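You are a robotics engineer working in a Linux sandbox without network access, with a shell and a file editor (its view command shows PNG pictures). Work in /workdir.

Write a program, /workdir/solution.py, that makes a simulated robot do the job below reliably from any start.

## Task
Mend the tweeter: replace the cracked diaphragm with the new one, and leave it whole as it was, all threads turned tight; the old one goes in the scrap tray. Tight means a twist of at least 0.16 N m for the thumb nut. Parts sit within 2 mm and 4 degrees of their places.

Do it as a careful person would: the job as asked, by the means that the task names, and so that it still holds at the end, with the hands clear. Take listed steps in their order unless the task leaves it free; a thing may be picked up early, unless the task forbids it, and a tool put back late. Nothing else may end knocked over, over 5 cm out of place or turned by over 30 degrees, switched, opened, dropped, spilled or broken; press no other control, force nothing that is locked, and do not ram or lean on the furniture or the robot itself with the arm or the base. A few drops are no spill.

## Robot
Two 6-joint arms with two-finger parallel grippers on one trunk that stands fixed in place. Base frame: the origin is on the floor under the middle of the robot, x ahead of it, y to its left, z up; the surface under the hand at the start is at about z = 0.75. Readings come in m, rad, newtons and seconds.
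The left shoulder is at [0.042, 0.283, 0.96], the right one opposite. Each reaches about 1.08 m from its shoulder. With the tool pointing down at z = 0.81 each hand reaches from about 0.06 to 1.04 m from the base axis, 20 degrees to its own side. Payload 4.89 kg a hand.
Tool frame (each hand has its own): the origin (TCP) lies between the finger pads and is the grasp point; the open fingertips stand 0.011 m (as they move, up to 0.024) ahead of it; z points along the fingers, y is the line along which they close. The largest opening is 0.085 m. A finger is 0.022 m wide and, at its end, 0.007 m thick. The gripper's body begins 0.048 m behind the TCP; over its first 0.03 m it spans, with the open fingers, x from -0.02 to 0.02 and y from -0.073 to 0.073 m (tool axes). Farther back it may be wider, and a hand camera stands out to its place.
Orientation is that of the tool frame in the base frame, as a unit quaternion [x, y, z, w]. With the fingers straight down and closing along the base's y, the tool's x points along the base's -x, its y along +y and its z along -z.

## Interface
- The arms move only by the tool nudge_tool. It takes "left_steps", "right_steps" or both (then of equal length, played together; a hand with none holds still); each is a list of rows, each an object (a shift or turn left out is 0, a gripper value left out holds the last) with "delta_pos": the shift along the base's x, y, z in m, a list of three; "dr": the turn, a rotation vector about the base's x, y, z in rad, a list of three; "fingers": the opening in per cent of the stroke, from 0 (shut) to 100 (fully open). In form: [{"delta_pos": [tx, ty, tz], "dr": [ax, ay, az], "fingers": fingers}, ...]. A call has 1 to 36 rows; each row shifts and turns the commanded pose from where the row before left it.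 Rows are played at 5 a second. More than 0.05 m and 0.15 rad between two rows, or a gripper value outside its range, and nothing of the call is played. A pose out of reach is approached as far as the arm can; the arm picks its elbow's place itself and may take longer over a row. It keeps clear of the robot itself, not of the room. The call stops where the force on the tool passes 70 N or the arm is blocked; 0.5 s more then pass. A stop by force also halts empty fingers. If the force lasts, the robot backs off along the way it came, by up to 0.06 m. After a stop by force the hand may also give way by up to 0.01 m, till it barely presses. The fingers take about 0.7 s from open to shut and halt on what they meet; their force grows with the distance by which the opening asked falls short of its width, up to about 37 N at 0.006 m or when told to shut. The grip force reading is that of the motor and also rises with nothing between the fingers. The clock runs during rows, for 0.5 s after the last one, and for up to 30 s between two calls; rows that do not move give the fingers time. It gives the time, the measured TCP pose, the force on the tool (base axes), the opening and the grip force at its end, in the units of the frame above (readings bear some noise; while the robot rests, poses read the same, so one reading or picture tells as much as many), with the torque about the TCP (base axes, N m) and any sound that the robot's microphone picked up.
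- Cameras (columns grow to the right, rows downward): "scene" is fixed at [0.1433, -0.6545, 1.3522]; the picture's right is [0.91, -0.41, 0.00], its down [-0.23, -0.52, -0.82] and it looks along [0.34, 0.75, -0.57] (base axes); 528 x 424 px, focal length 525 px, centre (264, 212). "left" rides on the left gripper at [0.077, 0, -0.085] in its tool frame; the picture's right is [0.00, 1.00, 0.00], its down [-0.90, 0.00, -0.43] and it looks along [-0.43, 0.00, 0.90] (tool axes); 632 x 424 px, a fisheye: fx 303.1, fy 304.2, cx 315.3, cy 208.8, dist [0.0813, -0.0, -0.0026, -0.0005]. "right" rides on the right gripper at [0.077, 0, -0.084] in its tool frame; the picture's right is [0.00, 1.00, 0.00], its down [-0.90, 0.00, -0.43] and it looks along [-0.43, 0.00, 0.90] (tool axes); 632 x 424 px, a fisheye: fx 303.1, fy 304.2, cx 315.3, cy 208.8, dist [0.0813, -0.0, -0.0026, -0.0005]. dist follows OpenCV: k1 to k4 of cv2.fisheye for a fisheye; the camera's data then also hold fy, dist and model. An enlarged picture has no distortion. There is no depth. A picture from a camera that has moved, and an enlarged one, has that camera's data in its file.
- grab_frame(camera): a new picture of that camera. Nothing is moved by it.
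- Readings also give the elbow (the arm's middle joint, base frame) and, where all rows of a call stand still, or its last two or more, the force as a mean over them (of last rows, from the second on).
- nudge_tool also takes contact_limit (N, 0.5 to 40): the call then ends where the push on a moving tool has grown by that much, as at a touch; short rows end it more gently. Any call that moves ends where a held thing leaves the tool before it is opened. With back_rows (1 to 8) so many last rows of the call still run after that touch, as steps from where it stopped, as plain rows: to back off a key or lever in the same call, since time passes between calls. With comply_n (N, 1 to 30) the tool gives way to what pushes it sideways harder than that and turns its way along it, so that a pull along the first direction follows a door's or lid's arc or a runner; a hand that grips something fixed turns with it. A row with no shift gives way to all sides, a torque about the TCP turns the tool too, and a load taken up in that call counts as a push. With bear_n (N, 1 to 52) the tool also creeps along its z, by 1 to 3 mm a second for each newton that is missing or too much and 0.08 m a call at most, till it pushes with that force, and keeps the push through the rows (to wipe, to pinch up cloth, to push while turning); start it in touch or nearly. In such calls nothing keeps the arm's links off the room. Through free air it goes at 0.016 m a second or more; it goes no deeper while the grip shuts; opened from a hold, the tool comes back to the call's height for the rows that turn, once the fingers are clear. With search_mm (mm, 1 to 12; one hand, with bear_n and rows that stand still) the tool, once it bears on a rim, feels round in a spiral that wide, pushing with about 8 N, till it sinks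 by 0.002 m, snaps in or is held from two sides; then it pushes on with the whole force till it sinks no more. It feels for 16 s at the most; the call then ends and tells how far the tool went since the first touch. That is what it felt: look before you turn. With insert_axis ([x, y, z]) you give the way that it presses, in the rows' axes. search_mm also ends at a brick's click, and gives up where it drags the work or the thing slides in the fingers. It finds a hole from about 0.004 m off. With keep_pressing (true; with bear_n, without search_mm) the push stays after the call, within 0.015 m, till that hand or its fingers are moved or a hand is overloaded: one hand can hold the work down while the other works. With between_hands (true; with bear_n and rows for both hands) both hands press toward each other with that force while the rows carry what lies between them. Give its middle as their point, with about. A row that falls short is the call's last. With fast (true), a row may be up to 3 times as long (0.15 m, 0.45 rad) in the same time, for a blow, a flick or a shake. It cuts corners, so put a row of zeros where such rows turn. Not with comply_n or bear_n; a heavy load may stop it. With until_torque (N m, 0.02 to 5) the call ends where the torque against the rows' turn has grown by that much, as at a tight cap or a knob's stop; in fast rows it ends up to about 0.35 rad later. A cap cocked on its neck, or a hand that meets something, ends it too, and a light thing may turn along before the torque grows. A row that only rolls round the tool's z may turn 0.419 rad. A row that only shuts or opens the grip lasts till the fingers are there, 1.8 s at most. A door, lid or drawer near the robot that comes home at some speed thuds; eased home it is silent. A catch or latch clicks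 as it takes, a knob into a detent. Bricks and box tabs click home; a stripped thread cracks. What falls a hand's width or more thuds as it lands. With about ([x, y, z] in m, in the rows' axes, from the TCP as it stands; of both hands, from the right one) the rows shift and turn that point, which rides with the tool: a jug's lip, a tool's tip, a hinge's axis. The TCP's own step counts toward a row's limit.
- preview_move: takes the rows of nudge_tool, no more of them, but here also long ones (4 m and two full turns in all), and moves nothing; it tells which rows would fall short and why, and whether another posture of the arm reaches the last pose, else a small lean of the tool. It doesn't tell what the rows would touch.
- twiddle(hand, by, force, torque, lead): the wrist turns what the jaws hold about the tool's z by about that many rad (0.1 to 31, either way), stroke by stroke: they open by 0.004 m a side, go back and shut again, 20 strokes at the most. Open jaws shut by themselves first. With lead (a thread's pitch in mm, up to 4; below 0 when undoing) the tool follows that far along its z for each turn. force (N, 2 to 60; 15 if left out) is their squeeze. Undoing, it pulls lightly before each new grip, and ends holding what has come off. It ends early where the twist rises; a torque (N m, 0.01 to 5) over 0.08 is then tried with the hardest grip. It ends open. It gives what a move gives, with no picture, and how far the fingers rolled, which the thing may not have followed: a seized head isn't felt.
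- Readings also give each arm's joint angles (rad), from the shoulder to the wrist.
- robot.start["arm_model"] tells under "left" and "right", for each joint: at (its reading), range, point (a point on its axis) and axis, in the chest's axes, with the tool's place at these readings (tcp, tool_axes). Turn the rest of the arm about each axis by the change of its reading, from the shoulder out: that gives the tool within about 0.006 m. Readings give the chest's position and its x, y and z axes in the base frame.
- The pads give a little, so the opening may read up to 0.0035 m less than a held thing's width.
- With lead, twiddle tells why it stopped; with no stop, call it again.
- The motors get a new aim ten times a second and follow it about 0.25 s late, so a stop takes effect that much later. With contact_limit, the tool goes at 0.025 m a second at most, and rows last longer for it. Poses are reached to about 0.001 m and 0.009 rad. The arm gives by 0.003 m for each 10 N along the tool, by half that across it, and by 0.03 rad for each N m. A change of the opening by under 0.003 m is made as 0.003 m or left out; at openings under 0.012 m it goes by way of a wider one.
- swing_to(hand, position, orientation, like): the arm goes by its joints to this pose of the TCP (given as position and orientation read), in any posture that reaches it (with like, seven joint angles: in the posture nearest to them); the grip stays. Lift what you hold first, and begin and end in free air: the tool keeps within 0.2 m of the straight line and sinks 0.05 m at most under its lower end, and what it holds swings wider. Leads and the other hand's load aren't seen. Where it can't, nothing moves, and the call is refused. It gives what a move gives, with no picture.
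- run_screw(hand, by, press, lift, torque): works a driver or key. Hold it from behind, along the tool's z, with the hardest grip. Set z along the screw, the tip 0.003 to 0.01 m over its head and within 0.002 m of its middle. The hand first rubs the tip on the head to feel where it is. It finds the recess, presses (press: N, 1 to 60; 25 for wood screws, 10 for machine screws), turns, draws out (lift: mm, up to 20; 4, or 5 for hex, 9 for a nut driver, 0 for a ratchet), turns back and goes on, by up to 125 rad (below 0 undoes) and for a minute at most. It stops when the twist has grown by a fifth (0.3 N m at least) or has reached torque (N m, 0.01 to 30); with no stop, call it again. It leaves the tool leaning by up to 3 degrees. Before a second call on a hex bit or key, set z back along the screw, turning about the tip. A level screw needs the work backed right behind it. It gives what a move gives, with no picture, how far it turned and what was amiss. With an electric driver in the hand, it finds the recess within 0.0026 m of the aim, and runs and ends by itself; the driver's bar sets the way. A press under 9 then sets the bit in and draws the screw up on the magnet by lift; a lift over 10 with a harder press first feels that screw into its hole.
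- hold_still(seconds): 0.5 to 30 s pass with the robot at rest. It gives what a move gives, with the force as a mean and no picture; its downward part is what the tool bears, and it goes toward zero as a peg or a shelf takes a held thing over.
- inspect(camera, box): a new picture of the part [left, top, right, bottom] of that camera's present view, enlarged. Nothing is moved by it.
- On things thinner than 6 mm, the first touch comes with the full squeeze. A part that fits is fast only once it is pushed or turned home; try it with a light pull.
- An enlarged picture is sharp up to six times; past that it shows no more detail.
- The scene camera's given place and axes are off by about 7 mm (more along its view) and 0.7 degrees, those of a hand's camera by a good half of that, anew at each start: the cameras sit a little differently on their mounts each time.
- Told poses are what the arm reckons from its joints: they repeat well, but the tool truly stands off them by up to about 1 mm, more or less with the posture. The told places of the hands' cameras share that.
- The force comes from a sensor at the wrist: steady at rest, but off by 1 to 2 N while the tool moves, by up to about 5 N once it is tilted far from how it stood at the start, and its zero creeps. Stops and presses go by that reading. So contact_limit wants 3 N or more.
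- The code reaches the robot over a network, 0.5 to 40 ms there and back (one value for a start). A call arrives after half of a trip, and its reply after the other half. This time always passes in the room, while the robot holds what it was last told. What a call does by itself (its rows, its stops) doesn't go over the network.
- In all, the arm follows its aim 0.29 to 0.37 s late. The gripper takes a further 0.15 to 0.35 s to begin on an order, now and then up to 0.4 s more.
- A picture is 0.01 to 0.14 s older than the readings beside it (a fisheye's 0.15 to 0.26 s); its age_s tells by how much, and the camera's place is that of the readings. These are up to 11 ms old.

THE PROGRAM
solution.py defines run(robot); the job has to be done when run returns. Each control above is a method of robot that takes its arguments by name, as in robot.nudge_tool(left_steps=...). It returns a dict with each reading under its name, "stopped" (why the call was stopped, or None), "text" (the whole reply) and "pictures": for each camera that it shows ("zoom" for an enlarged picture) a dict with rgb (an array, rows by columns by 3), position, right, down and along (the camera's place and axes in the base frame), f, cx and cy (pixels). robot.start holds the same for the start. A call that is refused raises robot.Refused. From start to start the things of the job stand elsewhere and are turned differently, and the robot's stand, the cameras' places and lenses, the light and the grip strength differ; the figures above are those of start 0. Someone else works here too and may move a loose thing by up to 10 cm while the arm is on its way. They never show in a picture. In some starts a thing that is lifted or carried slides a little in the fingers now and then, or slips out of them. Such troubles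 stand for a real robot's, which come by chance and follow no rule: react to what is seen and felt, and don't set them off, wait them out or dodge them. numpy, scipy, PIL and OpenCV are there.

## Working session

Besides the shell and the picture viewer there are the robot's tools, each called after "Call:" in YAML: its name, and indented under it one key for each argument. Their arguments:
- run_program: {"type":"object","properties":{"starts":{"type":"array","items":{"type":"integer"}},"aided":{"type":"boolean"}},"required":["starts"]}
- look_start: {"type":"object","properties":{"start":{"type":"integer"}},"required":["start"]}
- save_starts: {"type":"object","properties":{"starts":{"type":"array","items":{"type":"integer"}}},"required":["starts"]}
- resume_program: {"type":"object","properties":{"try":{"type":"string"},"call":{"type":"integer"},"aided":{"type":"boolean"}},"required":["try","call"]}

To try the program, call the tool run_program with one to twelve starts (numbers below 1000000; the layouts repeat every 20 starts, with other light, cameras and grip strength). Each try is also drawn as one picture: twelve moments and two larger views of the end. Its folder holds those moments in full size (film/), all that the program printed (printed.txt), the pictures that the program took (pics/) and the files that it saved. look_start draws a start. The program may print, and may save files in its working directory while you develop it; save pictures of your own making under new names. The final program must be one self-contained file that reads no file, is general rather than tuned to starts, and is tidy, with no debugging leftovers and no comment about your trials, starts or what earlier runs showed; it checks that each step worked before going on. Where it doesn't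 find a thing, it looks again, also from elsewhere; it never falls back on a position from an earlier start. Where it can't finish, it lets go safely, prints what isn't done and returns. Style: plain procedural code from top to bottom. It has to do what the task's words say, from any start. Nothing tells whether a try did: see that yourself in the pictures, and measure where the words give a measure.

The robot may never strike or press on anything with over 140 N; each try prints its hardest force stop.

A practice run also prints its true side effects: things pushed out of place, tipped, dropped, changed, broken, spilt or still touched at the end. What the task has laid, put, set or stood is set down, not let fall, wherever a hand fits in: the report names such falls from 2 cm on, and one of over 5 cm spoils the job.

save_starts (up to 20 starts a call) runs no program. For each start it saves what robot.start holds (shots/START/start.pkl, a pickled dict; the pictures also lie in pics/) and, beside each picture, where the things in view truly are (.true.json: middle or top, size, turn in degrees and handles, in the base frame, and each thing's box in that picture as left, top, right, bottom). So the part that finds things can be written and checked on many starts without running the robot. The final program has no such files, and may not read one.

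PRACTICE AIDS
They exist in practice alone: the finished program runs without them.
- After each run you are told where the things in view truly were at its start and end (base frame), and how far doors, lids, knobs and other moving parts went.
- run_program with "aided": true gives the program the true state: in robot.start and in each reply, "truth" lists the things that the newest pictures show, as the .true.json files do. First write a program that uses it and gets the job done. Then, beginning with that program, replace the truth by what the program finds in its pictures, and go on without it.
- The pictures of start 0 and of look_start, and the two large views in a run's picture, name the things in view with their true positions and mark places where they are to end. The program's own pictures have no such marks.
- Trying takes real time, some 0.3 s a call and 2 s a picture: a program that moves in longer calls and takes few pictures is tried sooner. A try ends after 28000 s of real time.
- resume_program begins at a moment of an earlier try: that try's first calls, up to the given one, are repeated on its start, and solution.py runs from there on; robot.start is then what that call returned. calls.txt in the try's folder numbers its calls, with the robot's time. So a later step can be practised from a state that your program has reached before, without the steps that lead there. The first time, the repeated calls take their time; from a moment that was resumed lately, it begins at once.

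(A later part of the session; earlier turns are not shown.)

View /workdir/pics/m.png

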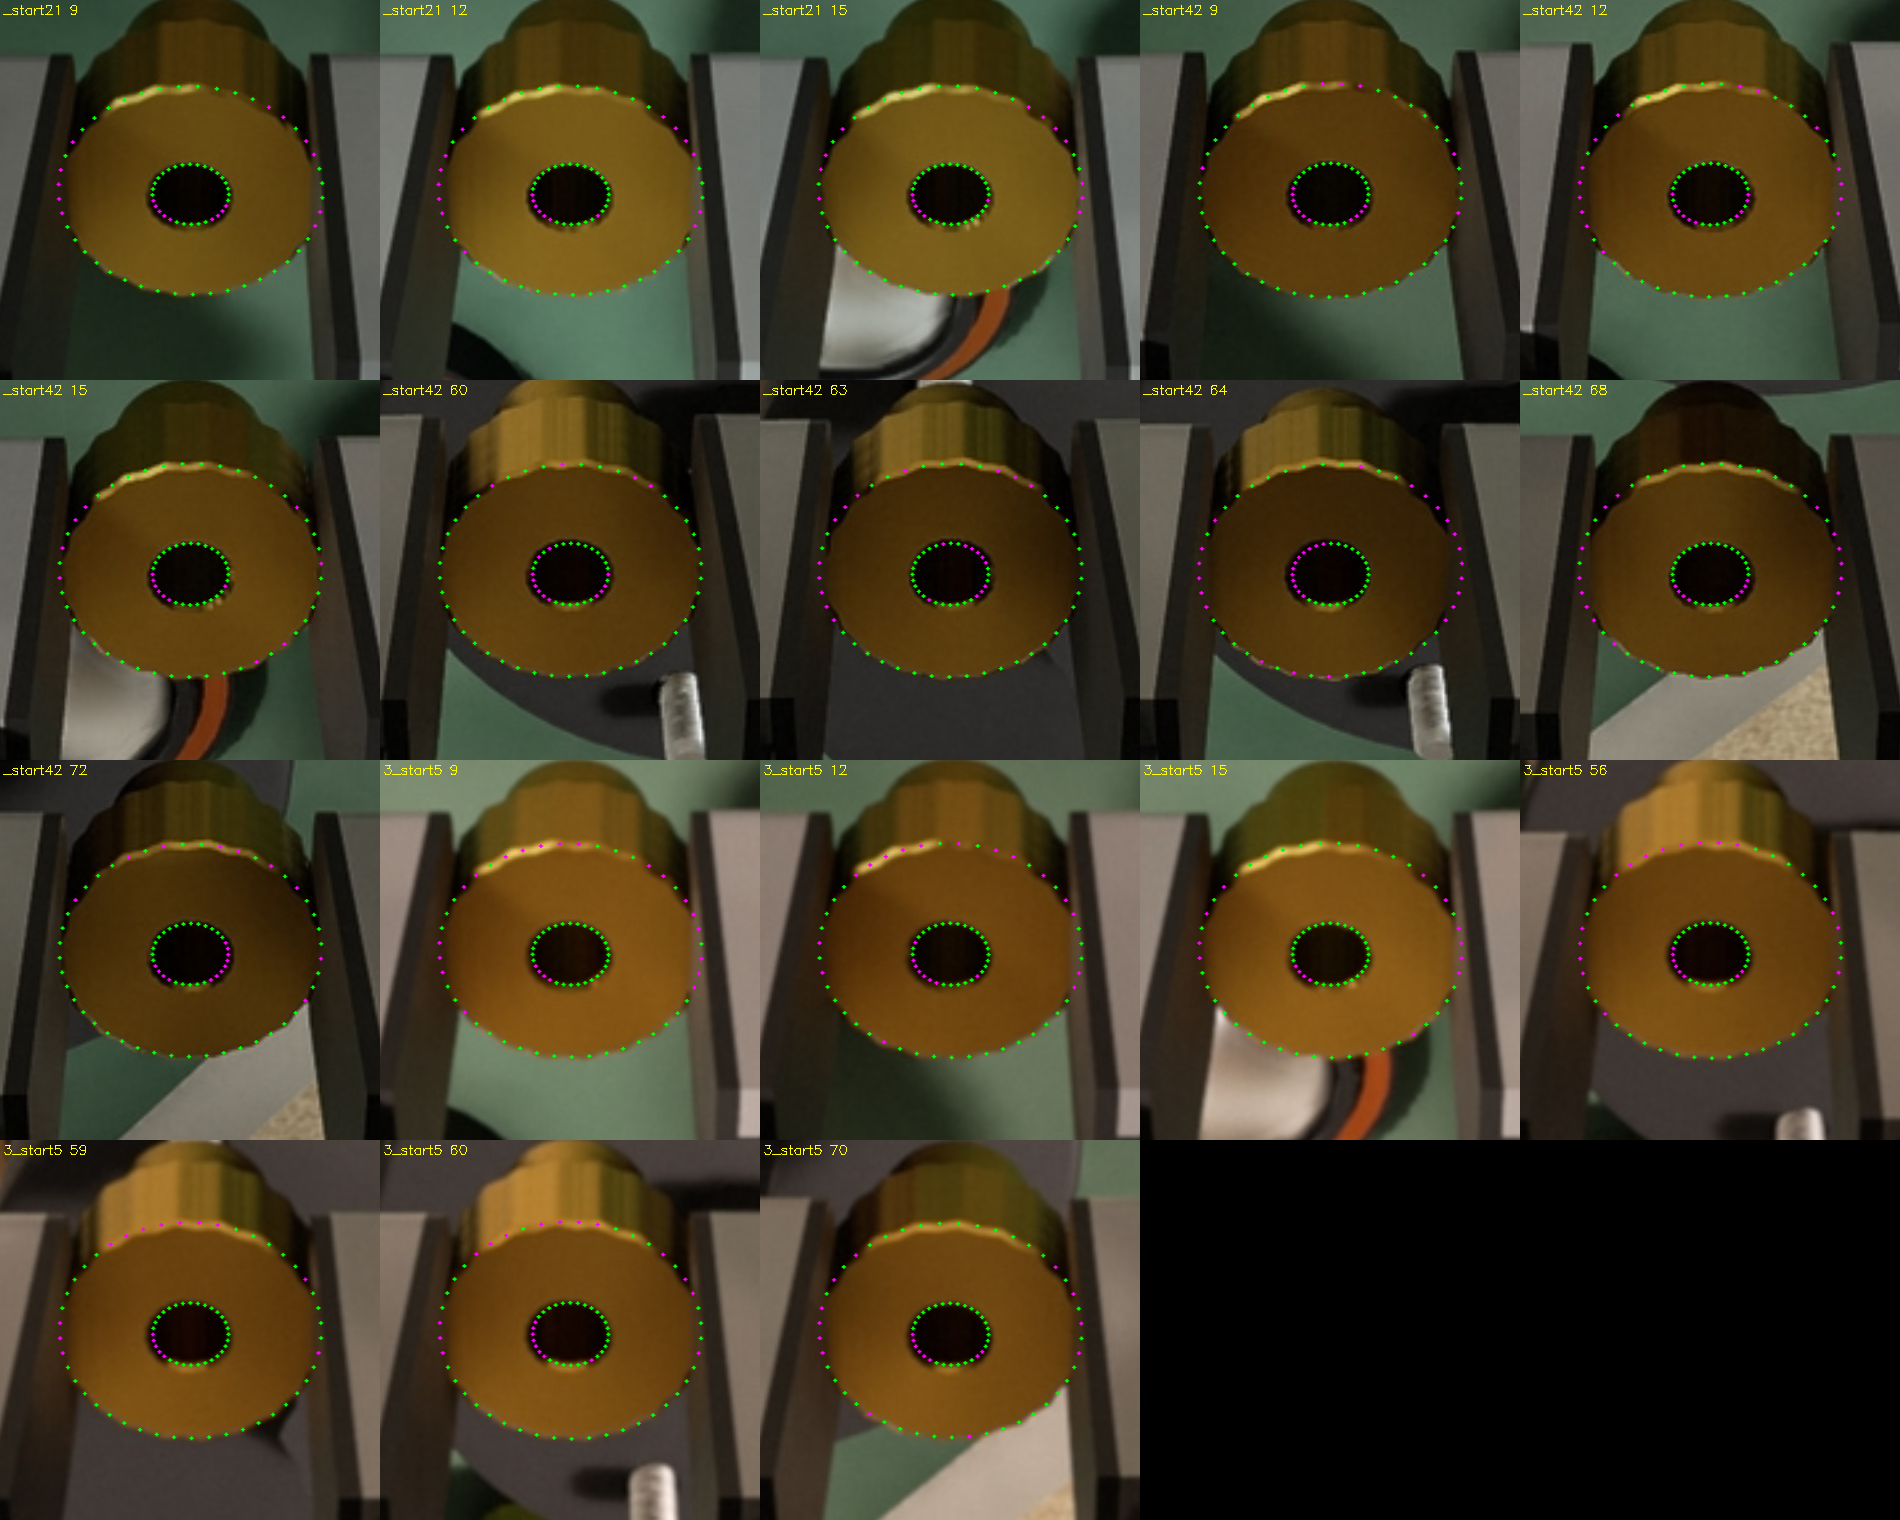

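```bash
cd /workdir && wc -l dev/*.py && cat dev/s.py
```

```text
   33 dev/an.py
   66 dev/dbg.py
   24 dev/e1.py
    9 dev/e2.py
   25 dev/e3.py
   43 dev/e4.py
   39 dev/e5.py
   30 dev/e6.py
   19 dev/e7.py
   37 dev/e8.py
   20 dev/e9.py
   86 dev/lib.py
  718 dev/s.py
   13 dev/t1.py
   28 dev/t2.py
   22 dev/t3.py
   17 dev/t4.py
   30 dev/t5.py
   22 dev/t6.py
   17 dev/t7.py
   18 dev/t8.py
   63 dev/v0.py
   33 dev/x1.py
 1412 total
"""Mend the tweeter: swap its cracked diaphragm for the new one and close it up tight.

The left hand does the work and its camera does the looking. Lengths are in metres and
angles in radians. A pose is six numbers in the base frame: the middle of a part's
underside, and a rotation vector.
"""
from itertools import combinations
from types import SimpleNamespace

import cv2
import numpy as np
from scipy.optimize import least_squares
from scipy.spatial.transform import Rotation

DOWN = Rotation.from_quat([0, 1, 0, 0])
UP = np.array([0.0, 0.0, 1.0])
X, Y, Z, ROLL, PITCH, YAW = np.eye(6)
FULL_OPENING = 0.085
FINGER_REACH = 0.0241
WRIST = 2.85
ZOOM_BOX = [165, 70, 465, 370]
VANTAGES = [(0.40, 0.10), (0.40, -0.12), (0.40, 0.34), (0.55, 0.10), (0.28, 0.10)]

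# Heights over the mat.
SURVEY = 0.35
HOVER = 0.16
CLEAR = 0.108
STUD_TOP = 0.088
KNOB_TOP = 0.087
THREAD_START = 0.0825
TRAY_FLOOR = 0.004

STUDS = [0.037 * np.array([np.cos(a), np.sin(a), 0]) for a in np.radians([0, 120, 240])]
LEAD = 0.001 / (2 * np.pi)
TIGHT = 0.22
TRIES = 6

PARTS = {
    "nut": SimpleNamespace(radius=0.0115, width=0.0228, grasp=0.0365, seat=0.076, miss=0.0055),
    "cover": SimpleNamespace(radius=0.05, width=0.0276, grasp=0.0635, seat=0.038, miss=0.0175),
    "pad": SimpleNamespace(radius=0.021, width=0.042, grasp=0.028, seat=0.058, miss=0.004),
    "ring": SimpleNamespace(radius=0.025, width=0.05, grasp=0.024, seat=0.048, miss=0.004),
    "cracked diaphragm": SimpleNamespace(radius=0.025, width=0.05, grasp=0.023, seat=0.038, miss=0.005),
    "new diaphragm": SimpleNamespace(radius=0.025, width=0.05, grasp=0.023, seat=0.038, miss=0.005),
}

ANY = (0.0, 0.0, 0.0)
ORANGE = (1.0, -0.3, -0.7)
MIDDLE = np.zeros(3)
RIMS = {
    "nut": [(0.0114, 0.021, "all", MIDDLE, ANY), (0.0033, 0.021, "all", MIDDLE, ANY)],
    "cover": [(0.0495, 0.038, "all", MIDDLE, ANY)] + [(0.0037, 0.038, "all", at, ANY) for at in STUDS],
    "pad": [(0.0205, 0.013, "far", MIDDLE, ANY), (0.0209, 0.0, "near", MIDDLE, ANY)],
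    "ring": [(0.0249, 0.014, "far", MIDDLE, ANY), (0.0214, 0.014, "near", MIDDLE, ANY), (0.025, 0.0, "near", MIDDLE, ANY)],
    "cracked diaphragm": [(0.0237, 0.0107, "all", MIDDLE, ORANGE)],
    "new diaphragm": [(0.0237, 0.0107, "all", MIDDLE, ORANGE)],
    "magnet": [(0.0502, 0.038, "all", MIDDLE, ANY)],
    "stud": [(0.0027, STUD_TOP, "far", MIDDLE, ANY)],
}
POSTS = {
    "magnet": [(0.003, 0.042, 0.087, at) for at in STUDS],
    "stud": [(0.0031, 0.077, 0.087, MIDDLE)],
}
COLOURS = {
    "nut": [(0.0075, 0.021, (20, 70), (0.3, 1))],
    "cover": [(0.024, 0.038, (-180, 180), (0, 0.45))],
    "pad": [(0.012, 0.013, (25, 90), (0.1, 0.65))],
    "ring": [(0.0232, 0.014, (-25, 14), (0.45, 1))],
    "cracked diaphragm": [(0.0225, 0.0107, (0, 40), (0.45, 1)), (0.007, 0.016, (10, 55), (0.42, 1))],
    "new diaphragm": [(0.0225, 0.0107, (0, 40), (0.45, 1)), (0.007, 0.016, (-180, 180), (0, 0.38))],
    "magnet": [(0.045, 0.038, (-180, 180), (0, 0.35))],
    "stud": [],
}


class Trouble(Exception):
    """A step did not work."""


# ---------------------------------------------------------------- pictures

def camera(picture, mount):
    axes = np.array([picture["right"], picture["down"], picture["along"]]).T
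    return picture["position"] + axes @ mount[:3], axes @ Rotation.from_rotvec(mount[3:]).as_matrix()


def project(picture, mount, points):
    eye, axes = camera(picture, mount)
    x, y, z = np.moveaxis((points - eye) @ axes, -1, 0)
    if picture.get("model") == "fisheye":
        off_axis = np.hypot(x, y) + 1e-9
        angle = np.minimum(np.arctan2(off_axis, z), 1.5)
        scale = angle * np.polyval([*picture["dist"][::-1], 1], angle ** 2) / off_axis
    else:
        scale = 1 / np.maximum(z, 1e-3)
    return np.stack([picture["cx"] + picture["f"] * scale * x,
                     picture["cy"] + picture.get("fy", picture["f"]) * scale * y], -1)


def sample(picture, pixels):
    pixels = pixels.astype(np.float32)
    return cv2.remap(picture["rgb"].astype(np.float32), pixels[..., 0], pixels[..., 1], cv2.INTER_LINEAR)


def plan_view(picture, mount, centre, cells, cell):
    steps = np.arange(-cells, cells + 1) * cell
    points = centre + np.stack(np.meshgrid(steps, steps, [0.0], indexing="ij"), -1)[:, :, 0]
    return sample(picture, project(picture, mount, points)), points


def hue_and_saturation(rgb):
    hsv = cv2.cvtColor(rgb.astype(np.float32) / 255, cv2.COLOR_RGB2HSV)
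    return (hsv[..., 0] + 180) % 360 - 180, hsv[..., 1]


def placed(pose, points):
    return pose[:3] + points @ Rotation.from_rotvec(pose[3:]).as_matrix().T


def spokes(count):
    angles = np.linspace(0, 2 * np.pi, count, endpoint=False)
    return np.stack([np.cos(angles), np.sin(angles), 0 * angles], -1)


def circle_scores(picture, mount, centre, span, radius, cell):
    margin = int(radius / cell) + 3
    view, points = plan_view(picture, mount, centre, int(span / cell) + margin, cell)
    dx, dy = np.gradient(cv2.GaussianBlur(np.sqrt(view + 4), (0, 0), 0.8), axis=(0, 1))
    contrast = (dx * dx + dy * dy).sum(axis=2) + 0.03
    i, j = np.mgrid[-margin:margin + 1, -margin:margin + 1]
    circle = np.maximum(0, 1 - np.abs(np.hypot(i, j) - radius / cell) / 1.5)
    circle = circle / circle.sum() * np.exp(2j * np.arctan2(j, i))
    scores = (cv2.filter2D((dx * dx - dy * dy).sum(axis=2) / contrast, -1, circle.real.copy())
              + cv2.filter2D(2 * (dx * dy).sum(axis=2) / contrast, -1, circle.imag.copy()))
    return scores[margin:-margin, margin:-margin], points[margin:-margin, margin:-margin]


def colours(picture, mount, kind, pose):
    seen = []
    for radius, height, _, _ in COLOURS[kind]:
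        rgb = sample(picture, project(picture, mount, placed(pose, radius * spokes(36) + height * UP))[None])
        seen.append([value.item() for value in hue_and_saturation(np.median(rgb, axis=1)[None])])
    return seen


def colours_match(picture, mount, kind, pose):
    return all(hues[0] <= hue <= hues[1] and saturations[0] <= saturation <= saturations[1]
               for (hue, saturation), (_, _, hues, saturations) in zip(colours(picture, mount, kind, pose), COLOURS[kind]))


def outline(kind, pose, eye):
    eye = Rotation.from_rotvec(pose[3:]).inv().apply(eye - pose[:3])
    points, tangents, tints = [], [], []
    for radius, height, side, at, tint in RIMS[kind]:
        out = spokes(int(np.clip(radius * 4000, 32, 120)))
        rim = at + height * UP + radius * out
        near = np.sum((eye - rim) * out, axis=1) > 0
        keep = {"all": near | ~near, "near": near, "far": ~near}[side]
        points += list(rim[keep])
        tangents += list(np.cross(UP, out[keep]))
        tints += [tint] * keep.sum()
    for radius, low, high, at in POSTS.get(kind, []):
        across = np.cross(UP, eye - at)
        for sign in (1, -1):
            for height in np.arange(low, high, 0.0012):
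                points.append(at + height * UP + sign * radius * across / np.linalg.norm(across))
                tangents.append(sign * UP)
                tints.append(ANY)
    return np.array(points), np.array(tangents), np.array(tints)


def edges(picture, mount, kind, pose, unit, reach):
    eye = camera(picture, mount)[0]
    points, tangents, tints = outline(kind, pose, eye)
    pixels = project(picture, mount, placed(pose, points))
    along = project(picture, mount, placed(pose, points + 1e-4 * tangents)) - pixels
    normals = along[:, ::-1] * [-1, 1] / np.linalg.norm(along, axis=1)[:, None]
    scale = unit * picture["f"] / np.linalg.norm(placed(pose, points) - eye, axis=1)[:, None]
    offsets = np.linspace(-reach, reach, 6 * reach + 1)
    profiles = sample(picture, pixels[:, None] + (normals * scale)[:, None] * offsets[None, :, None])
    slopes = -np.gradient(cv2.GaussianBlur(np.sqrt(profiles + 4), (0, 1), 1.5), axis=1)
    strength = np.where(tints.any(axis=1)[:, None], np.einsum("ijk,ik->ij", slopes, tints), np.linalg.norm(slopes, axis=2))
    best = strength.argmax(axis=1)
    seen = (best > 1) & (best < len(offsets) - 2) & (strength.max(axis=1) > 0.04)
    return points, pixels + normals * scale * offsets[best][:, None], normals / scale, seen


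def fit(picture, mount, kind, pose, free):
    free = np.array(free)
    pixel = np.linalg.norm(pose[:3] - picture["position"]) / picture["f"]
    unit = np.sqrt(0.0003 * max(pixel, 0.0003))
    for reach in (8, 5, 4):
        points, found, normals, seen = edges(picture, mount, kind, pose, unit, reach)
        if seen.sum() < 12:
            return 0.0, pose

        def misfit(change):
            pixels = project(picture, mount, placed(pose + change @ free, points[seen]))
            return np.sum((pixels - found[seen]) * normals[seen], axis=1)

        result = least_squares(misfit, np.zeros(len(free)), loss="cauchy", x_scale="jac", ftol=1e-4, max_nfev=15)
        pose = pose + result.x @ free
    return np.sum(np.abs(result.fun) < 1.3) / len(points), pose


def hole_angle(picture, mount, pose):
    radius, height = RIMS["cover"][1][:2]
    scores, _ = circle_scores(picture, mount, pose[:3] + height * UP, 0.04, radius, 0.0005)
    cells = np.round(np.linalg.norm(STUDS[0]) * spokes(360)[:, :2] / 0.0005).astype(int) + len(scores) // 2
    degrees = scores[cells[:, 0], cells[:, 1]].reshape(3, 120).sum(axis=0).argmax()
    return pose[5] + (np.radians(degrees) - pose[5] + np.pi / 3) % (2 * np.pi / 3) - np.pi / 3


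def sightings(picture, mount, kind, guess, span, free=()):
    radius, height = RIMS[kind][0][:2]
    cell = 0.001 if span > 0.03 else 0.0004
    scores, points = circle_scores(picture, mount, guess[:3] + height * UP, span, radius, cell)
    peaks = (scores == cv2.dilate(scores, np.ones((7, 7)))) & (scores > 0.15)
    found = []
    for point in points[peaks][np.argsort(-scores[peaks])][:30]:
        pose = np.r_[point - height * UP, guess[3:]]
        if len(found) >= 6 or not colours_match(picture, mount, kind, pose):
            continue
        if kind == "cover":
            pose[5] = hole_angle(picture, mount, pose)
        turns = [YAW] if kind in ("cover", "magnet") else []
        quality, pose = fit(picture, mount, kind, pose, [X, Y, *turns, *free])
        if quality > 0.42 and colours_match(picture, mount, kind, pose):
            found.append((quality, pose))
    found.sort(key=lambda sighting: -sighting[0])
    return [(quality, pose) for n, (quality, pose) in enumerate(found)
            if all(np.linalg.norm(pose[:2] - other[:2]) > radius for _, other in found[:n])]


# ---------------------------------------------------------------- the arm

def tcp(job, hand="left"):
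    return np.array(job.now[hand + "_position"])


def attitude(job, hand="left"):
    return Rotation.from_quat(job.now[hand + "_orientation"])


def heading(job):
    x, y, _ = attitude(job).apply([0, 1, 0])
    return np.arctan2(-x, y)


def wrist(job):
    return job.now["left_joint angles"][6]


def upright(yaw=0.0):
    return Rotation.from_rotvec(yaw * UP) * DOWN


def close_look(job):
    return job.robot.inspect(camera="left", box=ZOOM_BOX)["pictures"]["zoom"]


def wide_look(job):
    return job.robot.grab_frame(camera="left")["pictures"]["left"]


def play(job, rows, hand="left", **limits):
    for first in range(0, len(rows), 36):
        job.now = job.robot.nudge_tool(**{hand + "_steps": rows[first:first + 36]}, **limits)
        if job.held and job.now["left_finger_gap"] < PARTS[job.held].width - 0.0025:
            job.held = None
            raise Trouble("it slipped out of the fingers")
        if job.now["stopped"]:
            break
    return job.now["stopped"]


def shares(total, count):
    return np.diff(np.outer(np.linspace(0, 1, count + 1), total).round(4), axis=0).round(4).tolist()


def fingers(opening):
    return {"fingers": 100 * opening / FULL_OPENING}


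def shift(job, by, turn=(0, 0, 0), step=0.04, rest=0, hand="left", **limits):
    count = int(max(1, np.ceil(np.linalg.norm(by) / step), np.ceil(np.linalg.norm(turn) / 0.14)))
    rows = [{"delta_pos": a, "dr": b} for a, b in zip(shares(by, count), shares(turn, count))]
    return play(job, rows + [{"delta_pos": [0, 0, 0]}] * rest, hand, **limits)


def move(job, to, facing, hand="left", **options):
    turn = (facing * attitude(job, hand).inv()).as_rotvec()
    if shift(job, to - tcp(job, hand), turn, hand=hand, **options):
        raise Trouble("the arm was stopped on its way")


def lower(job, height, step, limit):
    return shift(job, (height - tcp(job)[2]) * UP, step=step, contact_limit=limit)


def roll_rows(angle, step=0.41):
    return [{"dr": share} for share in shares(angle * UP, int(abs(angle) / step) + 1)]


def swivel(job, yaw):
    angle = (wrist(job) + yaw - heading(job) + np.pi) % (2 * np.pi) - np.pi - wrist(job)
    if abs(angle) > 0.1:
        play(job, roll_rows(angle))


def travel(job, point, height, yaw=0.0, rest=2):
    level = job.floor + height
    if tcp(job)[2] < level - 0.003:
        shift(job, (level - tcp(job)[2]) * UP, step=0.025)
    swivel(job, yaw)
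    if tcp(job)[2] > level + 0.003:
        move(job, np.r_[point[:2], tcp(job)[2]], upright(yaw))
    move(job, np.r_[point[:2], level], upright(yaw), rest=rest)


def align(job, point):
    for tolerance in (0.0004, 0.0004, 0.00045, 0.0005, 0.00055, 0.0006, 0.0007):
        error = np.r_[point[:2] - tcp(job)[:2], 0]
        if np.linalg.norm(error) < tolerance:
            break
        shift(job, error * (1 if np.linalg.norm(error) > 0.0015 else 0.6))


def squeeze(job, kind):
    play(job, [fingers(PARTS[kind].width - 0.004)])
    if abs(job.now["left_finger_gap"] - PARTS[kind].width) > 0.0025:
        release(job, kind)
        raise Trouble("the fingers did not close on it")
    job.held = kind


def release(job, kind):
    job.held = None
    play(job, [fingers(PARTS[kind].width + 0.01)])


# ---------------------------------------------------------------- finding things

def stud_pose(job, n):
    return np.r_[placed(job.tweeter, STUDS[n]), 0, 0, 0]


def pose_of_studs(points, floor):
    centre = points[:, :2].mean(axis=0)
    yaw = np.angle(np.sum(((points[:, :2] - centre) @ [1, 1j]) ** 3)) / 3
    return np.r_[centre, floor, 0, 0, yaw]


def nut_triangle(job, picture, around, span):
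    guess = np.r_[around[:2], job.floor + PARTS["nut"].seat, 0, 0, 0]
    nuts = [pose[:3] for _, pose in sightings(picture, job.mount, "nut", guess, span)]
    side = np.linalg.norm(STUDS[0] - STUDS[1])
    for trio in combinations(nuts, 3):
        if all(abs(np.linalg.norm(a - b) - side) < 0.005 for a, b in combinations(trio, 2)):
            return np.array(trio)
    return None


def find_tweeter(job):
    for vantage in VANTAGES:
        travel(job, vantage, SURVEY)
        nuts = nut_triangle(job, wide_look(job), tcp(job), 0.3)
        if nuts is None:
            continue
        travel(job, nuts.mean(axis=0), HOVER)
        nuts = nut_triangle(job, close_look(job), tcp(job), 0.07)
        if nuts is not None:
            job.tweeter = pose_of_studs(nuts, job.floor)
            return
    raise Trouble("the tweeter was not found")


def feel_height(job):
    travel(job, job.tweeter, HOVER, rest=0)
    play(job, [fingers(0)])
    expected = job.floor + KNOB_TOP + FINGER_REACH
    if not lower(job, expected + 0.012, 0.003, 4) and not lower(job, expected - 0.02, 0.001, 4):
        raise Trouble("the cover's knob was not felt")
    job.floor = job.tweeter[2] = tcp(job)[2] - FINGER_REACH - KNOB_TOP
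    shift(job, 0.04 * UP)
    play(job, [fingers(FULL_OPENING)])


def calibrate(job):
    pictures = []
    for height, yaw in ((0.2, 0), (0.15, 1.57), (0.15, -1.57), (0.15, 0)):
        travel(job, job.tweeter, height, yaw)
        pictures.append(close_look(job))
    top = RIMS["nut"][0][1] * UP
    level = job.floor + PARTS["nut"].seat
    nuts = np.array([stud_pose(job, n)[:2] for n in range(3)])
    for _ in range(2):
        marks = []
        for picture in pictures:
            for n in range(3):
                for _, pose in sightings(picture, job.mount, "nut", np.r_[nuts[n], level, 0, 0, 0], 0.016)[:1]:
                    marks.append((picture, n, project(picture, job.mount, pose[:3] + top)))
        if len(marks) < 9:
            raise Trouble("the nuts were not seen well enough to calibrate the camera")

        def misfit(unknowns):
            mount, points = unknowns[:6], np.c_[unknowns[6:].reshape(3, 2), [level] * 3] + top
            errors = [project(picture, mount, points[n]) - pixel for picture, n, pixel in marks]
            return np.r_[np.ravel(errors), mount[:3] / 0.02, mount[3:] / 0.04]

        result = least_squares(misfit, np.r_[job.mount, nuts.ravel()], loss="soft_l1", x_scale=0.001)
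        job.mount, nuts = result.x[:6], result.x[6:].reshape(3, 2)
    if np.median(np.abs(result.fun)) > 1:
        raise Trouble("the camera's views do not agree")
    job.tweeter = pose_of_studs(nuts, job.floor)


def look_from_above(job, kind, guess, span, free=()):
    for offset, height in (((0, 0), HOVER), ((-0.02, 0.015), HOVER + 0.02), ((0.01, -0.02), HOVER + 0.04)):
        travel(job, guess[:2] + offset, height)
        for _, pose in sightings(close_look(job), job.mount, kind, guess, span, free):
            return pose
    return None


def search(job, kind, around):
    guess = np.r_[around[:2], job.floor, 0, 0, 0]
    for vantage, height in [(around, HOVER + 0.05)] + [(vantage, SURVEY) for vantage in VANTAGES[:3]]:
        travel(job, vantage, height)
        found = sightings(wide_look(job), job.mount, kind, np.r_[vantage[:2], guess[2:]], 0.35)
        for _, pose in sorted(found, key=lambda sighting: np.linalg.norm(sighting[1][:2] - around[:2])):
            pose = look_from_above(job, kind, pose, 0.02)
            if pose is not None:
                return pose
    return None


def find(job, kind, last):
    pose = None if last is None else look_from_above(job, kind, last, 0.012)
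    if pose is None:
        pose = search(job, kind, job.tweeter if last is None else last)
    if pose is None:
        raise Trouble("it was not found")
    return pose


def find_tray(job):
    for vantage, height in [(tcp(job), tcp(job)[2] - job.floor)] + [(vantage, SURVEY) for vantage in VANTAGES[:3]]:
        travel(job, vantage, height)
        view, points = plan_view(wide_look(job), job.mount, np.r_[vantage[:2], job.floor + 0.024], 200, 0.002)
        hue, saturation = hue_and_saturation(view)
        red = ((hue > -25) & (hue < 14) & (saturation > 0.4)).astype(np.uint8)
        red = cv2.morphologyEx(red, cv2.MORPH_OPEN, np.ones((7, 7)))
        for contour in cv2.findContours(red, cv2.RETR_EXTERNAL, cv2.CHAIN_APPROX_SIMPLE)[0]:
            (j, i), sides, _ = cv2.minAreaRect(contour)
            if 0.09 < 0.002 * min(sides) and 0.002 * max(sides) < 0.135 and cv2.contourArea(contour) > 0.7 * np.prod(sides):
                return np.r_[points[round(i), round(j), :2], job.floor + TRAY_FLOOR]
    raise Trouble("the scrap tray was not found")


def free_spot(job, kind):
    radius = PARTS[kind].radius
    for height in (HOVER, HOVER + 0.1):
        travel(job, job.tweeter, height)
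        view, points = plan_view(wide_look(job), job.mount, job.tweeter[:3], 170, 0.002)
        hue, saturation = hue_and_saturation(cv2.GaussianBlur(view, (0, 0), 1))
        mat = ((hue > 65) & (saturation > 0.1)).astype(np.uint8)
        mat = cv2.morphologyEx(mat, cv2.MORPH_CLOSE, np.ones((3, 3)))
        distance = np.linalg.norm(points - job.tweeter[:3], axis=2)
        for gap in (0.03, 0.02):
            size = [2 * int((radius + room) / 0.002) + 1 for room in (gap, gap / 2)]
            free = cv2.erode(mat, cv2.getStructuringElement(cv2.MORPH_ELLIPSE, size), borderValue=0) > 0
            free &= distance > radius + 0.07 + gap
            if free.any():
                return points[free][distance[free].argmin()]
    raise Trouble("there is no free place on the mat")


def in_hand(job):
    kind = job.held
    guess = np.r_[tcp(job) + attitude(job).apply(job.grip), 0, 0, heading(job) + job.twist]
    tilt = np.r_[0, 0, 0, attitude(job).apply([0, 1, 0])]
    for _, pose in sightings(close_look(job), job.mount, kind, guess, 0.012, [Z] if kind == "nut" else [Z, tilt]):
        job.grip = attitude(job).inv().apply(pose[:3] - tcp(job))
        job.twist = pose[5] - heading(job)
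        return pose
    raise Trouble("it is not seen between the fingers")


# ---------------------------------------------------------------- handling

def on_tweeter(job, pose):
    return pose[2] > job.floor + 0.03 and np.linalg.norm(pose[:2] - job.tweeter[:2]) < 0.06


def reach_for(job, kind, pose):
    part = PARTS[kind]
    yaw = pose[5] if kind == "cover" else 0.0
    play(job, [fingers(part.width + 0.011)])
    travel(job, pose, HOVER, yaw, rest=0)
    if kind == "nut" and on_tweeter(job, pose):
        play(job, roll_rows(-WRIST - wrist(job)))
    if lower(job, pose[2] + part.grasp, 0.005, 5):
        raise Trouble("the fingers met something on the way down")
    align(job, pose)
    job.grip, job.twist = np.array([0, 0, part.grasp]), 0.0


def unscrew(job):
    for stroke in range(10):
        squeeze(job, "nut")
        play(job, roll_rows(WRIST - wrist(job)))
        if stroke >= 6:
            height = tcp(job)[2]
            if not shift(job, 0.008 * UP, step=0.001, contact_limit=5):
                return
            shift(job, (height - tcp(job)[2]) * UP)
        release(job, "nut")
        play(job, roll_rows(-WRIST - wrist(job)) + [{"delta_pos": [0, 0, 2 * WRIST * LEAD]}])
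    raise Trouble("it does not come off its stud")


def fetch(job, kind, last):
    pose = find(job, kind, last)
    reach_for(job, kind, pose)
    if kind == "nut" and on_tweeter(job, pose):
        unscrew(job)
    else:
        squeeze(job, kind)
    if on_tweeter(job, pose) and lower(job, job.floor + CLEAR + PARTS[kind].grasp, 0.005, 12):
        raise Trouble("it is stuck")


def carry(job, point, yaw=0.0):
    travel(job, point, CLEAR + job.grip[2], yaw, rest=0)


def hold_over(job, target):
    pose = in_hand(job)
    turn = np.r_[-pose[3:5], 0] if np.linalg.norm(pose[3:5]) > 0.035 else np.zeros(3)
    if job.held == "cover" and len(target) == 6:
        turn[2] = (target[5] - pose[5] + np.pi / 3) % (2 * np.pi / 3) - np.pi / 3
    offset = Rotation.from_rotvec(turn).apply(tcp(job) - pose[:3])
    shift(job, np.r_[target[:2], pose[2]] + offset - tcp(job), turn)
    return target[:3] + offset


def set_down(job, spot):
    kind = job.held
    carry(job, spot, heading(job) if kind == "cover" else 0.0)
    shift(job, (spot[2] + 0.05 + job.grip[2] - tcp(job)[2]) * UP, rest=2)
    goal = hold_over(job, spot)
    if lower(job, goal[2] + 0.005, 0.005, 4) or not lower(job, goal[2] - 0.005, 0.001, 3):
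        raise Trouble("it did not land where it should")
    pose = np.r_[spot, 0, 0, heading(job) + job.twist]
    release(job, kind)
    shift(job, (job.floor + HOVER - tcp(job)[2]) * UP, step=0.025)
    return pose


def insert(job, target):
    part = PARTS[job.held]
    yaw = target[5] - job.twist if job.held == "cover" else 0.0
    carry(job, target, yaw)
    if job.held == "nut":
        play(job, roll_rows(WRIST - wrist(job)))
    shift(job, np.zeros(3), rest=1)
    goal = hold_over(job, target)
    if lower(job, goal[2] + part.miss + 0.003, 0.004, 4):
        raise Trouble("it met something on the way down")
    for ring in ([np.zeros(3)], 0.0009 * spokes(4), 0.0017 * spokes(8)):
        shift(job, np.zeros(3), rest=1)
        goal = hold_over(job, target)
        for offset in ring:
            align(job, goal + offset)
            touched = lower(job, goal[2] - 0.003, 0.001, 4)
            if touched and tcp(job)[2] < goal[2] + 0.0017:
                return
            shift(job, (goal[2] + part.miss + 0.002 - tcp(job)[2]) * UP, step=0.003)
    raise Trouble("it does not go into its place")


def turn_nut(job, step, torque):
    start = wrist(job)
    stopped = play(job, roll_rows(-WRIST - start, step), until_torque=torque)
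    return stopped, start - wrist(job)


def wind_back(job, sink):
    release(job, "nut")
    play(job, roll_rows(WRIST - wrist(job)) + [{"delta_pos": [0, 0, -sink]}])
    squeeze(job, "nut")


def screw_on(job):
    shift(job, -0.001 * UP)
    _, turned = turn_nut(job, 0.41, 0.1)
    total = turned
    height = tcp(job)[2]
    if not shift(job, 0.004 * UP, step=0.001, contact_limit=5):
        raise Trouble("it did not catch the thread")
    shift(job, (height - tcp(job)[2]) * UP)
    for _ in range(10):
        wind_back(job, turned * LEAD)
        stopped, turned = turn_nut(job, 0.41 if total < 26 else 0.16, 0.1)
        total += turned
        if stopped:
            break
    for _ in range(3):
        wind_back(job, turned * LEAD)
        play(job, [fingers(0)])
        stopped, turned = turn_nut(job, 0.05, TIGHT)
        total += turned
        if stopped:
            break
    release(job, "nut")
    if not stopped or total < 30:
        raise Trouble("it did not run down tight")


# ---------------------------------------------------------------- the job

def recover(job):
    if not job.held:
        play(job, [fingers(min(FULL_OPENING, job.now["left_finger_gap"] + 0.006))])
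    if tcp(job)[2] < job.floor + HOVER:
        shift(job, (job.floor + HOVER - tcp(job)[2]) * UP, step=0.005, contact_limit=15)


def persist(job, what, step, *arguments):
    for _ in range(TRIES):
        try:
            return step(job, *arguments)
        except Trouble as why:
            print(f"{what}: {why}")
            recover(job)
    raise Trouble(f"could not {what}")


def seated(job, kind, n=0):
    base = stud_pose(job, n) if kind == "nut" else job.tweeter
    return base + PARTS[kind].seat * Z


def find_magnet(job):
    pose = look_from_above(job, "magnet", job.tweeter, 0.02)
    if pose is None:
        raise Trouble("the magnet was not seen")
    job.tweeter = pose


def take_off(job, kind, n=0):
    if not job.held:
        job.spot = free_spot(job, kind)
        fetch(job, kind, seated(job, kind, n))
    job.parked[kind, n] = set_down(job, job.spot)


def scrap(job):
    kind = "cracked diaphragm"
    if not job.held:
        job.spot = find_tray(job)
        fetch(job, kind, seated(job, kind))
    carry(job, job.spot)
    job.spot = find_tray(job)
    pose = set_down(job, job.spot)
    if look_from_above(job, kind, pose, 0.025) is None:
        raise Trouble("it is not seen in the tray")


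def put_on(job, kind):
    if not job.held:
        find_magnet(job)
        fetch(job, kind, job.parked.get((kind, 0)))
    insert(job, seated(job, kind))
    release(job, kind)
    shift(job, (job.floor + HOVER - tcp(job)[2]) * UP, step=0.025)
    if look_from_above(job, kind, seated(job, kind), 0.004) is None:
        raise Trouble("it is not seen in its place")


def put_nut_on(job, n):
    if not job.held:
        job.stud = look_from_above(job, "stud", stud_pose(job, n), 0.004)
        if job.stud is None:
            raise Trouble("the stud was not seen")
        fetch(job, "nut", job.parked["nut", n])
    insert(job, job.stud + THREAD_START * Z)
    screw_on(job)
    shift(job, (job.floor + HOVER - tcp(job)[2]) * UP, step=0.025)


def get_ready(job):
    for hand in ("left", "right"):
        shift(job, max(0.0, job.floor + SURVEY - tcp(job, hand)[2]) * UP, hand=hand)
    move(job, np.array([0.40, -0.42, job.floor + SURVEY]), DOWN, hand="right")
    find_tweeter(job)
    feel_height(job)
    calibrate(job)


def run(robot):
    job = SimpleNamespace(robot=robot, now=robot.start, mount=np.zeros(6), floor=0.76, held=None, parked={})
    steps = [("find the tweeter", get_ready)]
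    steps += [(f"undo nut {n + 1}", take_off, "nut", n) for n in range(3)]
    steps += [(f"take off the {kind}", take_off, kind) for kind in ("cover", "pad", "ring")]
    steps += [("scrap the cracked diaphragm", scrap)]
    steps += [(f"fit the {kind}", put_on, kind) for kind in ("new diaphragm", "ring", "pad", "cover")]
    steps += [(f"tighten nut {n + 1}", put_nut_on, n) for n in range(3)]
    try:
        while steps:
            persist(job, *steps[0])
            steps.pop(0)
    except (Trouble, robot.Refused) as why:
        print(f"Stopped: {why}. Not done: " + "; ".join(step[0] for step in steps))
        return
    travel(job, job.tweeter, SURVEY)
    print("The tweeter is mended.")
```

```bash
cd /workdir && cat dev/dbg.py dev/mkd.sh dev/an.py; ls runs | tail -20; nproc; free -g
```

```text
# ======== debugging wrapper ========
import pickle as _pickle, time as _time, functools as _ft
np.set_printoptions(precision=4, suppress=True, linewidth=200)
_D = SimpleNamespace(n=0, truth=None, job=None, stack=[], log=open('log.txt', 'w'))
_NAME = {'nut': 'thumb nut', 'cover': 'tweeter cover', 'pad': 'damping pad', 'ring': 'spacer ring', 'magnet': 'tweeter magnet', 'stud': 'tweeter magnet'}
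def _log(*a): print(*a, file=_D.log, flush=True)
class _Proxy:
    def __init__(s, r): s.r = r; s.start = r.start; s.Refused = r.Refused
    def __getattr__(s, name):
        f = getattr(s.r, name)
        def g(**kw):
            out = f(**kw)
            if out.get('truth'): _D.truth = out['truth']
            if name in ('inspect', 'grab_frame'):
                p = list(out['pictures'].values())[0]
                _D.n += 1; p['n'] = _D.n
                q = {k: v for k, v in p.items() if k != 'rgb'}
                j = _D.job
                q.update(truth=out.get('truth'), now={k: v for k, v in j.now.items() if k.startswith(('left', 't')) and k not in ('text', 'truth')}, mount=j.mount, floor=j.floor, held=j.held, stack=list(_D.stack), png=cv2.imencode('.jpg', p['rgb'][:, :, ::-1], [cv2.IMWRITE_JPEG_QUALITY, 97, cv2.IMWRITE_JPEG_SAMPLING_FACTOR, cv2.IMWRITE_JPEG_SAMPLING_FACTOR_444])[1])
                _pickle.dump(q, open(f'p{_D.n:03d}.pkl', 'wb'))
                _log(f'   pic {_D.n} {name}')
            else:
                rows = kw.get('left_steps') or kw.get('right_steps') or []
                d = np.sum([x.get('delta_pos', [0, 0, 0]) for x in rows] or [[0, 0, 0]], 0); w = np.sum([x.get('dr', [0, 0, 0]) for x in rows] or [[0, 0, 0]], 0)
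                fg = [round(x['fingers'] * 0.85, 1) for x in rows if 'fingers' in x]
                ex = [l[:160] for l in out['text'].split('\n') if not l.startswith(('t:', 'left_', 'right_', 'chest', 'left joints', 'right joints')) and l != out['stopped']]
                _log(f"  {'/'.join(_D.stack[-2:]):22s} t={out['t']:.1f} d={(d * 1e3).round(1)} w={w.round(3)} {fg or ''} {[v for k, v in kw.items() if 'steps' not in k] or ''} -> p={np.array(out['left_position'])} q6={out['left_joint angles'][6]} F={out['left_contact_force']} Tz={out['left_wrist_torque'][2]} gap={out['left_finger_gap']} g={out['left_gripper_force']}", ('STOP ' + out['stopped'][:140]) if out['stopped'] else '', ex or '')
            return out
        return g
def _wrap(name, show=False):
    f = globals()[name]
    @_ft.wraps(f)
    def g(job, *a, **k):
        _D.job = job; _D.stack.append(name)
        if show: _log('==', name, [x for x in a if isinstance(x, (str, int))], 't', job.now['t'])
        try: return f(job, *a, **k)
        except Trouble as e:
            if not hasattr(e, 'logged'): _log('TROUBLE in', '/'.join(_D.stack), e); e.logged = 1
            raise
        finally: _D.stack.pop()
    globals()[name] = g
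for _n in ('get_ready', 'take_off', 'scrap', 'put_on', 'put_nut_on'):
    _wrap(_n, True)
for _n in 'find_tweeter feel_height calibrate look_from_above search find_tray free_spot in_hand reach_for unscrew fetch carry hold_over set_down insert screw_on wind_back recover align squeeze release find_magnet'.split():
    if _n in globals(): _wrap(_n)
_sightings = sightings
def sightings(picture, mount, kind, guess, span, free=()):
    t0 = _time.process_time()
    out = _sightings(picture, mount, kind, guess, span, free)
    _pickle.dump(dict(n=picture.get('n'), mount=mount, kind=kind, guess=guess, span=span, free=free, out=out, stack=list(_D.stack)), open('sight.pkl', 'ab'))
    ts = [t for t in _D.truth or [] if t['name'] == _NAME.get(kind, kind) and 'centre' in t]
    s = ''
    for q, pose in out[:3]:
        s += f' | q={q:.2f} {pose[:3]} {np.degrees(pose[3:]).round(1)} col={np.round(colours(picture, mount, kind, pose), 2).ravel()}'
        if ts:
            t = min(ts, key=lambda t: np.linalg.norm(np.array(t['centre']) - pose[:3]))
            s += f" err={((pose[:3] - [*t['centre'][:2], t['foot_top_z'][0]]) * 1e3).round(1)} yaw={t['yaw'] + 90} tilt={t['tilt']}"
    if not out: s = ' NONE truth ' + str([(t['centre'], t['tilt']) for t in ts])
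    if 'calibrate' not in _D.stack or not out: _log(f'   see {kind} pic {picture.get("n")} {_time.process_time() - t0:.2f}s', s)
    return out
_run = run
def run(robot):
    _run(_Proxy(robot))
    print('t', _D.job.now['t'], 'floor', round(_D.job.floor, 4), 'mount', _D.job.mount)
#!/bin/bash
cat /workdir/dev/s.py /workdir/dev/dbg.py "$@" > /workdir/solution.py
import sys; sys.dont_write_bytecode = True
import pickle, glob, os, cv2, numpy as np
from scipy.spatial.transform import Rotation
np.set_printoptions(precision=2, suppress=True, linewidth=200)
NAME = {'nut': 'thumb nut', 'cover': 'tweeter cover', 'pad': 'damping pad', 'ring': 'spacer ring', 'magnet': 'tweeter magnet', 'stud': 'tweeter magnet'}
def pic(run, n):
    p = pickle.load(open(f'{run}/p{n:03d}.pkl', 'rb'))
    p['rgb'] = cv2.imdecode(p['png'], 1)[:, :, ::-1].copy(); p['tcp'] = np.array(p['now']['left_position']); p['R'] = Rotation.from_quat(p['now']['left_orientation'])
    return p
def sights(run):
    out = []
    with open(run + '/sight.pkl', 'rb') as f:
        while True:
            try: out.append(pickle.load(f))
            except EOFError: return out
def true(p, kind, near):
    ts = [t for t in p['truth'] or [] if t['name'] == NAME.get(kind, kind) and 'centre' in t]
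    if not ts: return None, None
    t = min(ts, key=lambda t: np.linalg.norm(np.array(t['centre']) - near[:3]))
    return np.array([*t['centre'][:2], t['foot_top_z'][0]]), t
def runs(*pats): return sorted(r for pat in pats for r in glob.glob('/workdir/runs/' + pat) if os.path.exists(r + '/sight.pkl'))
def grid(ims, cols, out='/workdir/pics/m.png'):
    while len(ims) % cols: ims.append(np.zeros_like(ims[0]))
    cv2.imwrite(out, np.vstack([np.hstack(ims[i:i + cols]) for i in range(0, len(ims), cols)])[:, :, ::-1])
def overlay(s, p, mount, kind, pose, size=380, text=''):
    im = p['rgb'].copy()
    pts, found, nn, good = s.edges(p, mount, kind, pose, 0.0003, 4)[:4]
    uv = s.project(p, mount, s.placed(pose, pts))
    lo, hi = uv.min(0), uv.max(0); mid = (lo + hi) / 2; h = (hi - lo).max() / 2 * 1.25 + 10; k = size / 2 / h
    im = cv2.warpAffine(im, np.array([[k, 0, size / 2 - mid[0] * k], [0, k, size / 2 - mid[1] * k]]), (size, size))
    for u, g, e in zip((uv - mid) * k + size / 2, good, np.abs(np.sum((uv - found) * nn, 1))): cv2.circle(im, tuple(np.round(u * 16).astype(int)), 22, (0, 255, 0) if g and e < 1.3 else (255, 0, 255), -1, cv2.LINE_AA, 4)
    cv2.putText(im, text, (3, 14), 0, 0.45, (255, 255, 0))
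    return im
002_start1
003_start5
004_start5
005_start5
006_start5
007_start5
008_start5
009_start5
010_start5
011_start10
011_start3
011_start5
012_start5
013_start21
013_start42
013_start5
014_start21
2
               total        used        free      shared  buff/cache   available
Mem:               3           0           3           0           0           3
Swap:              0           0           0
```

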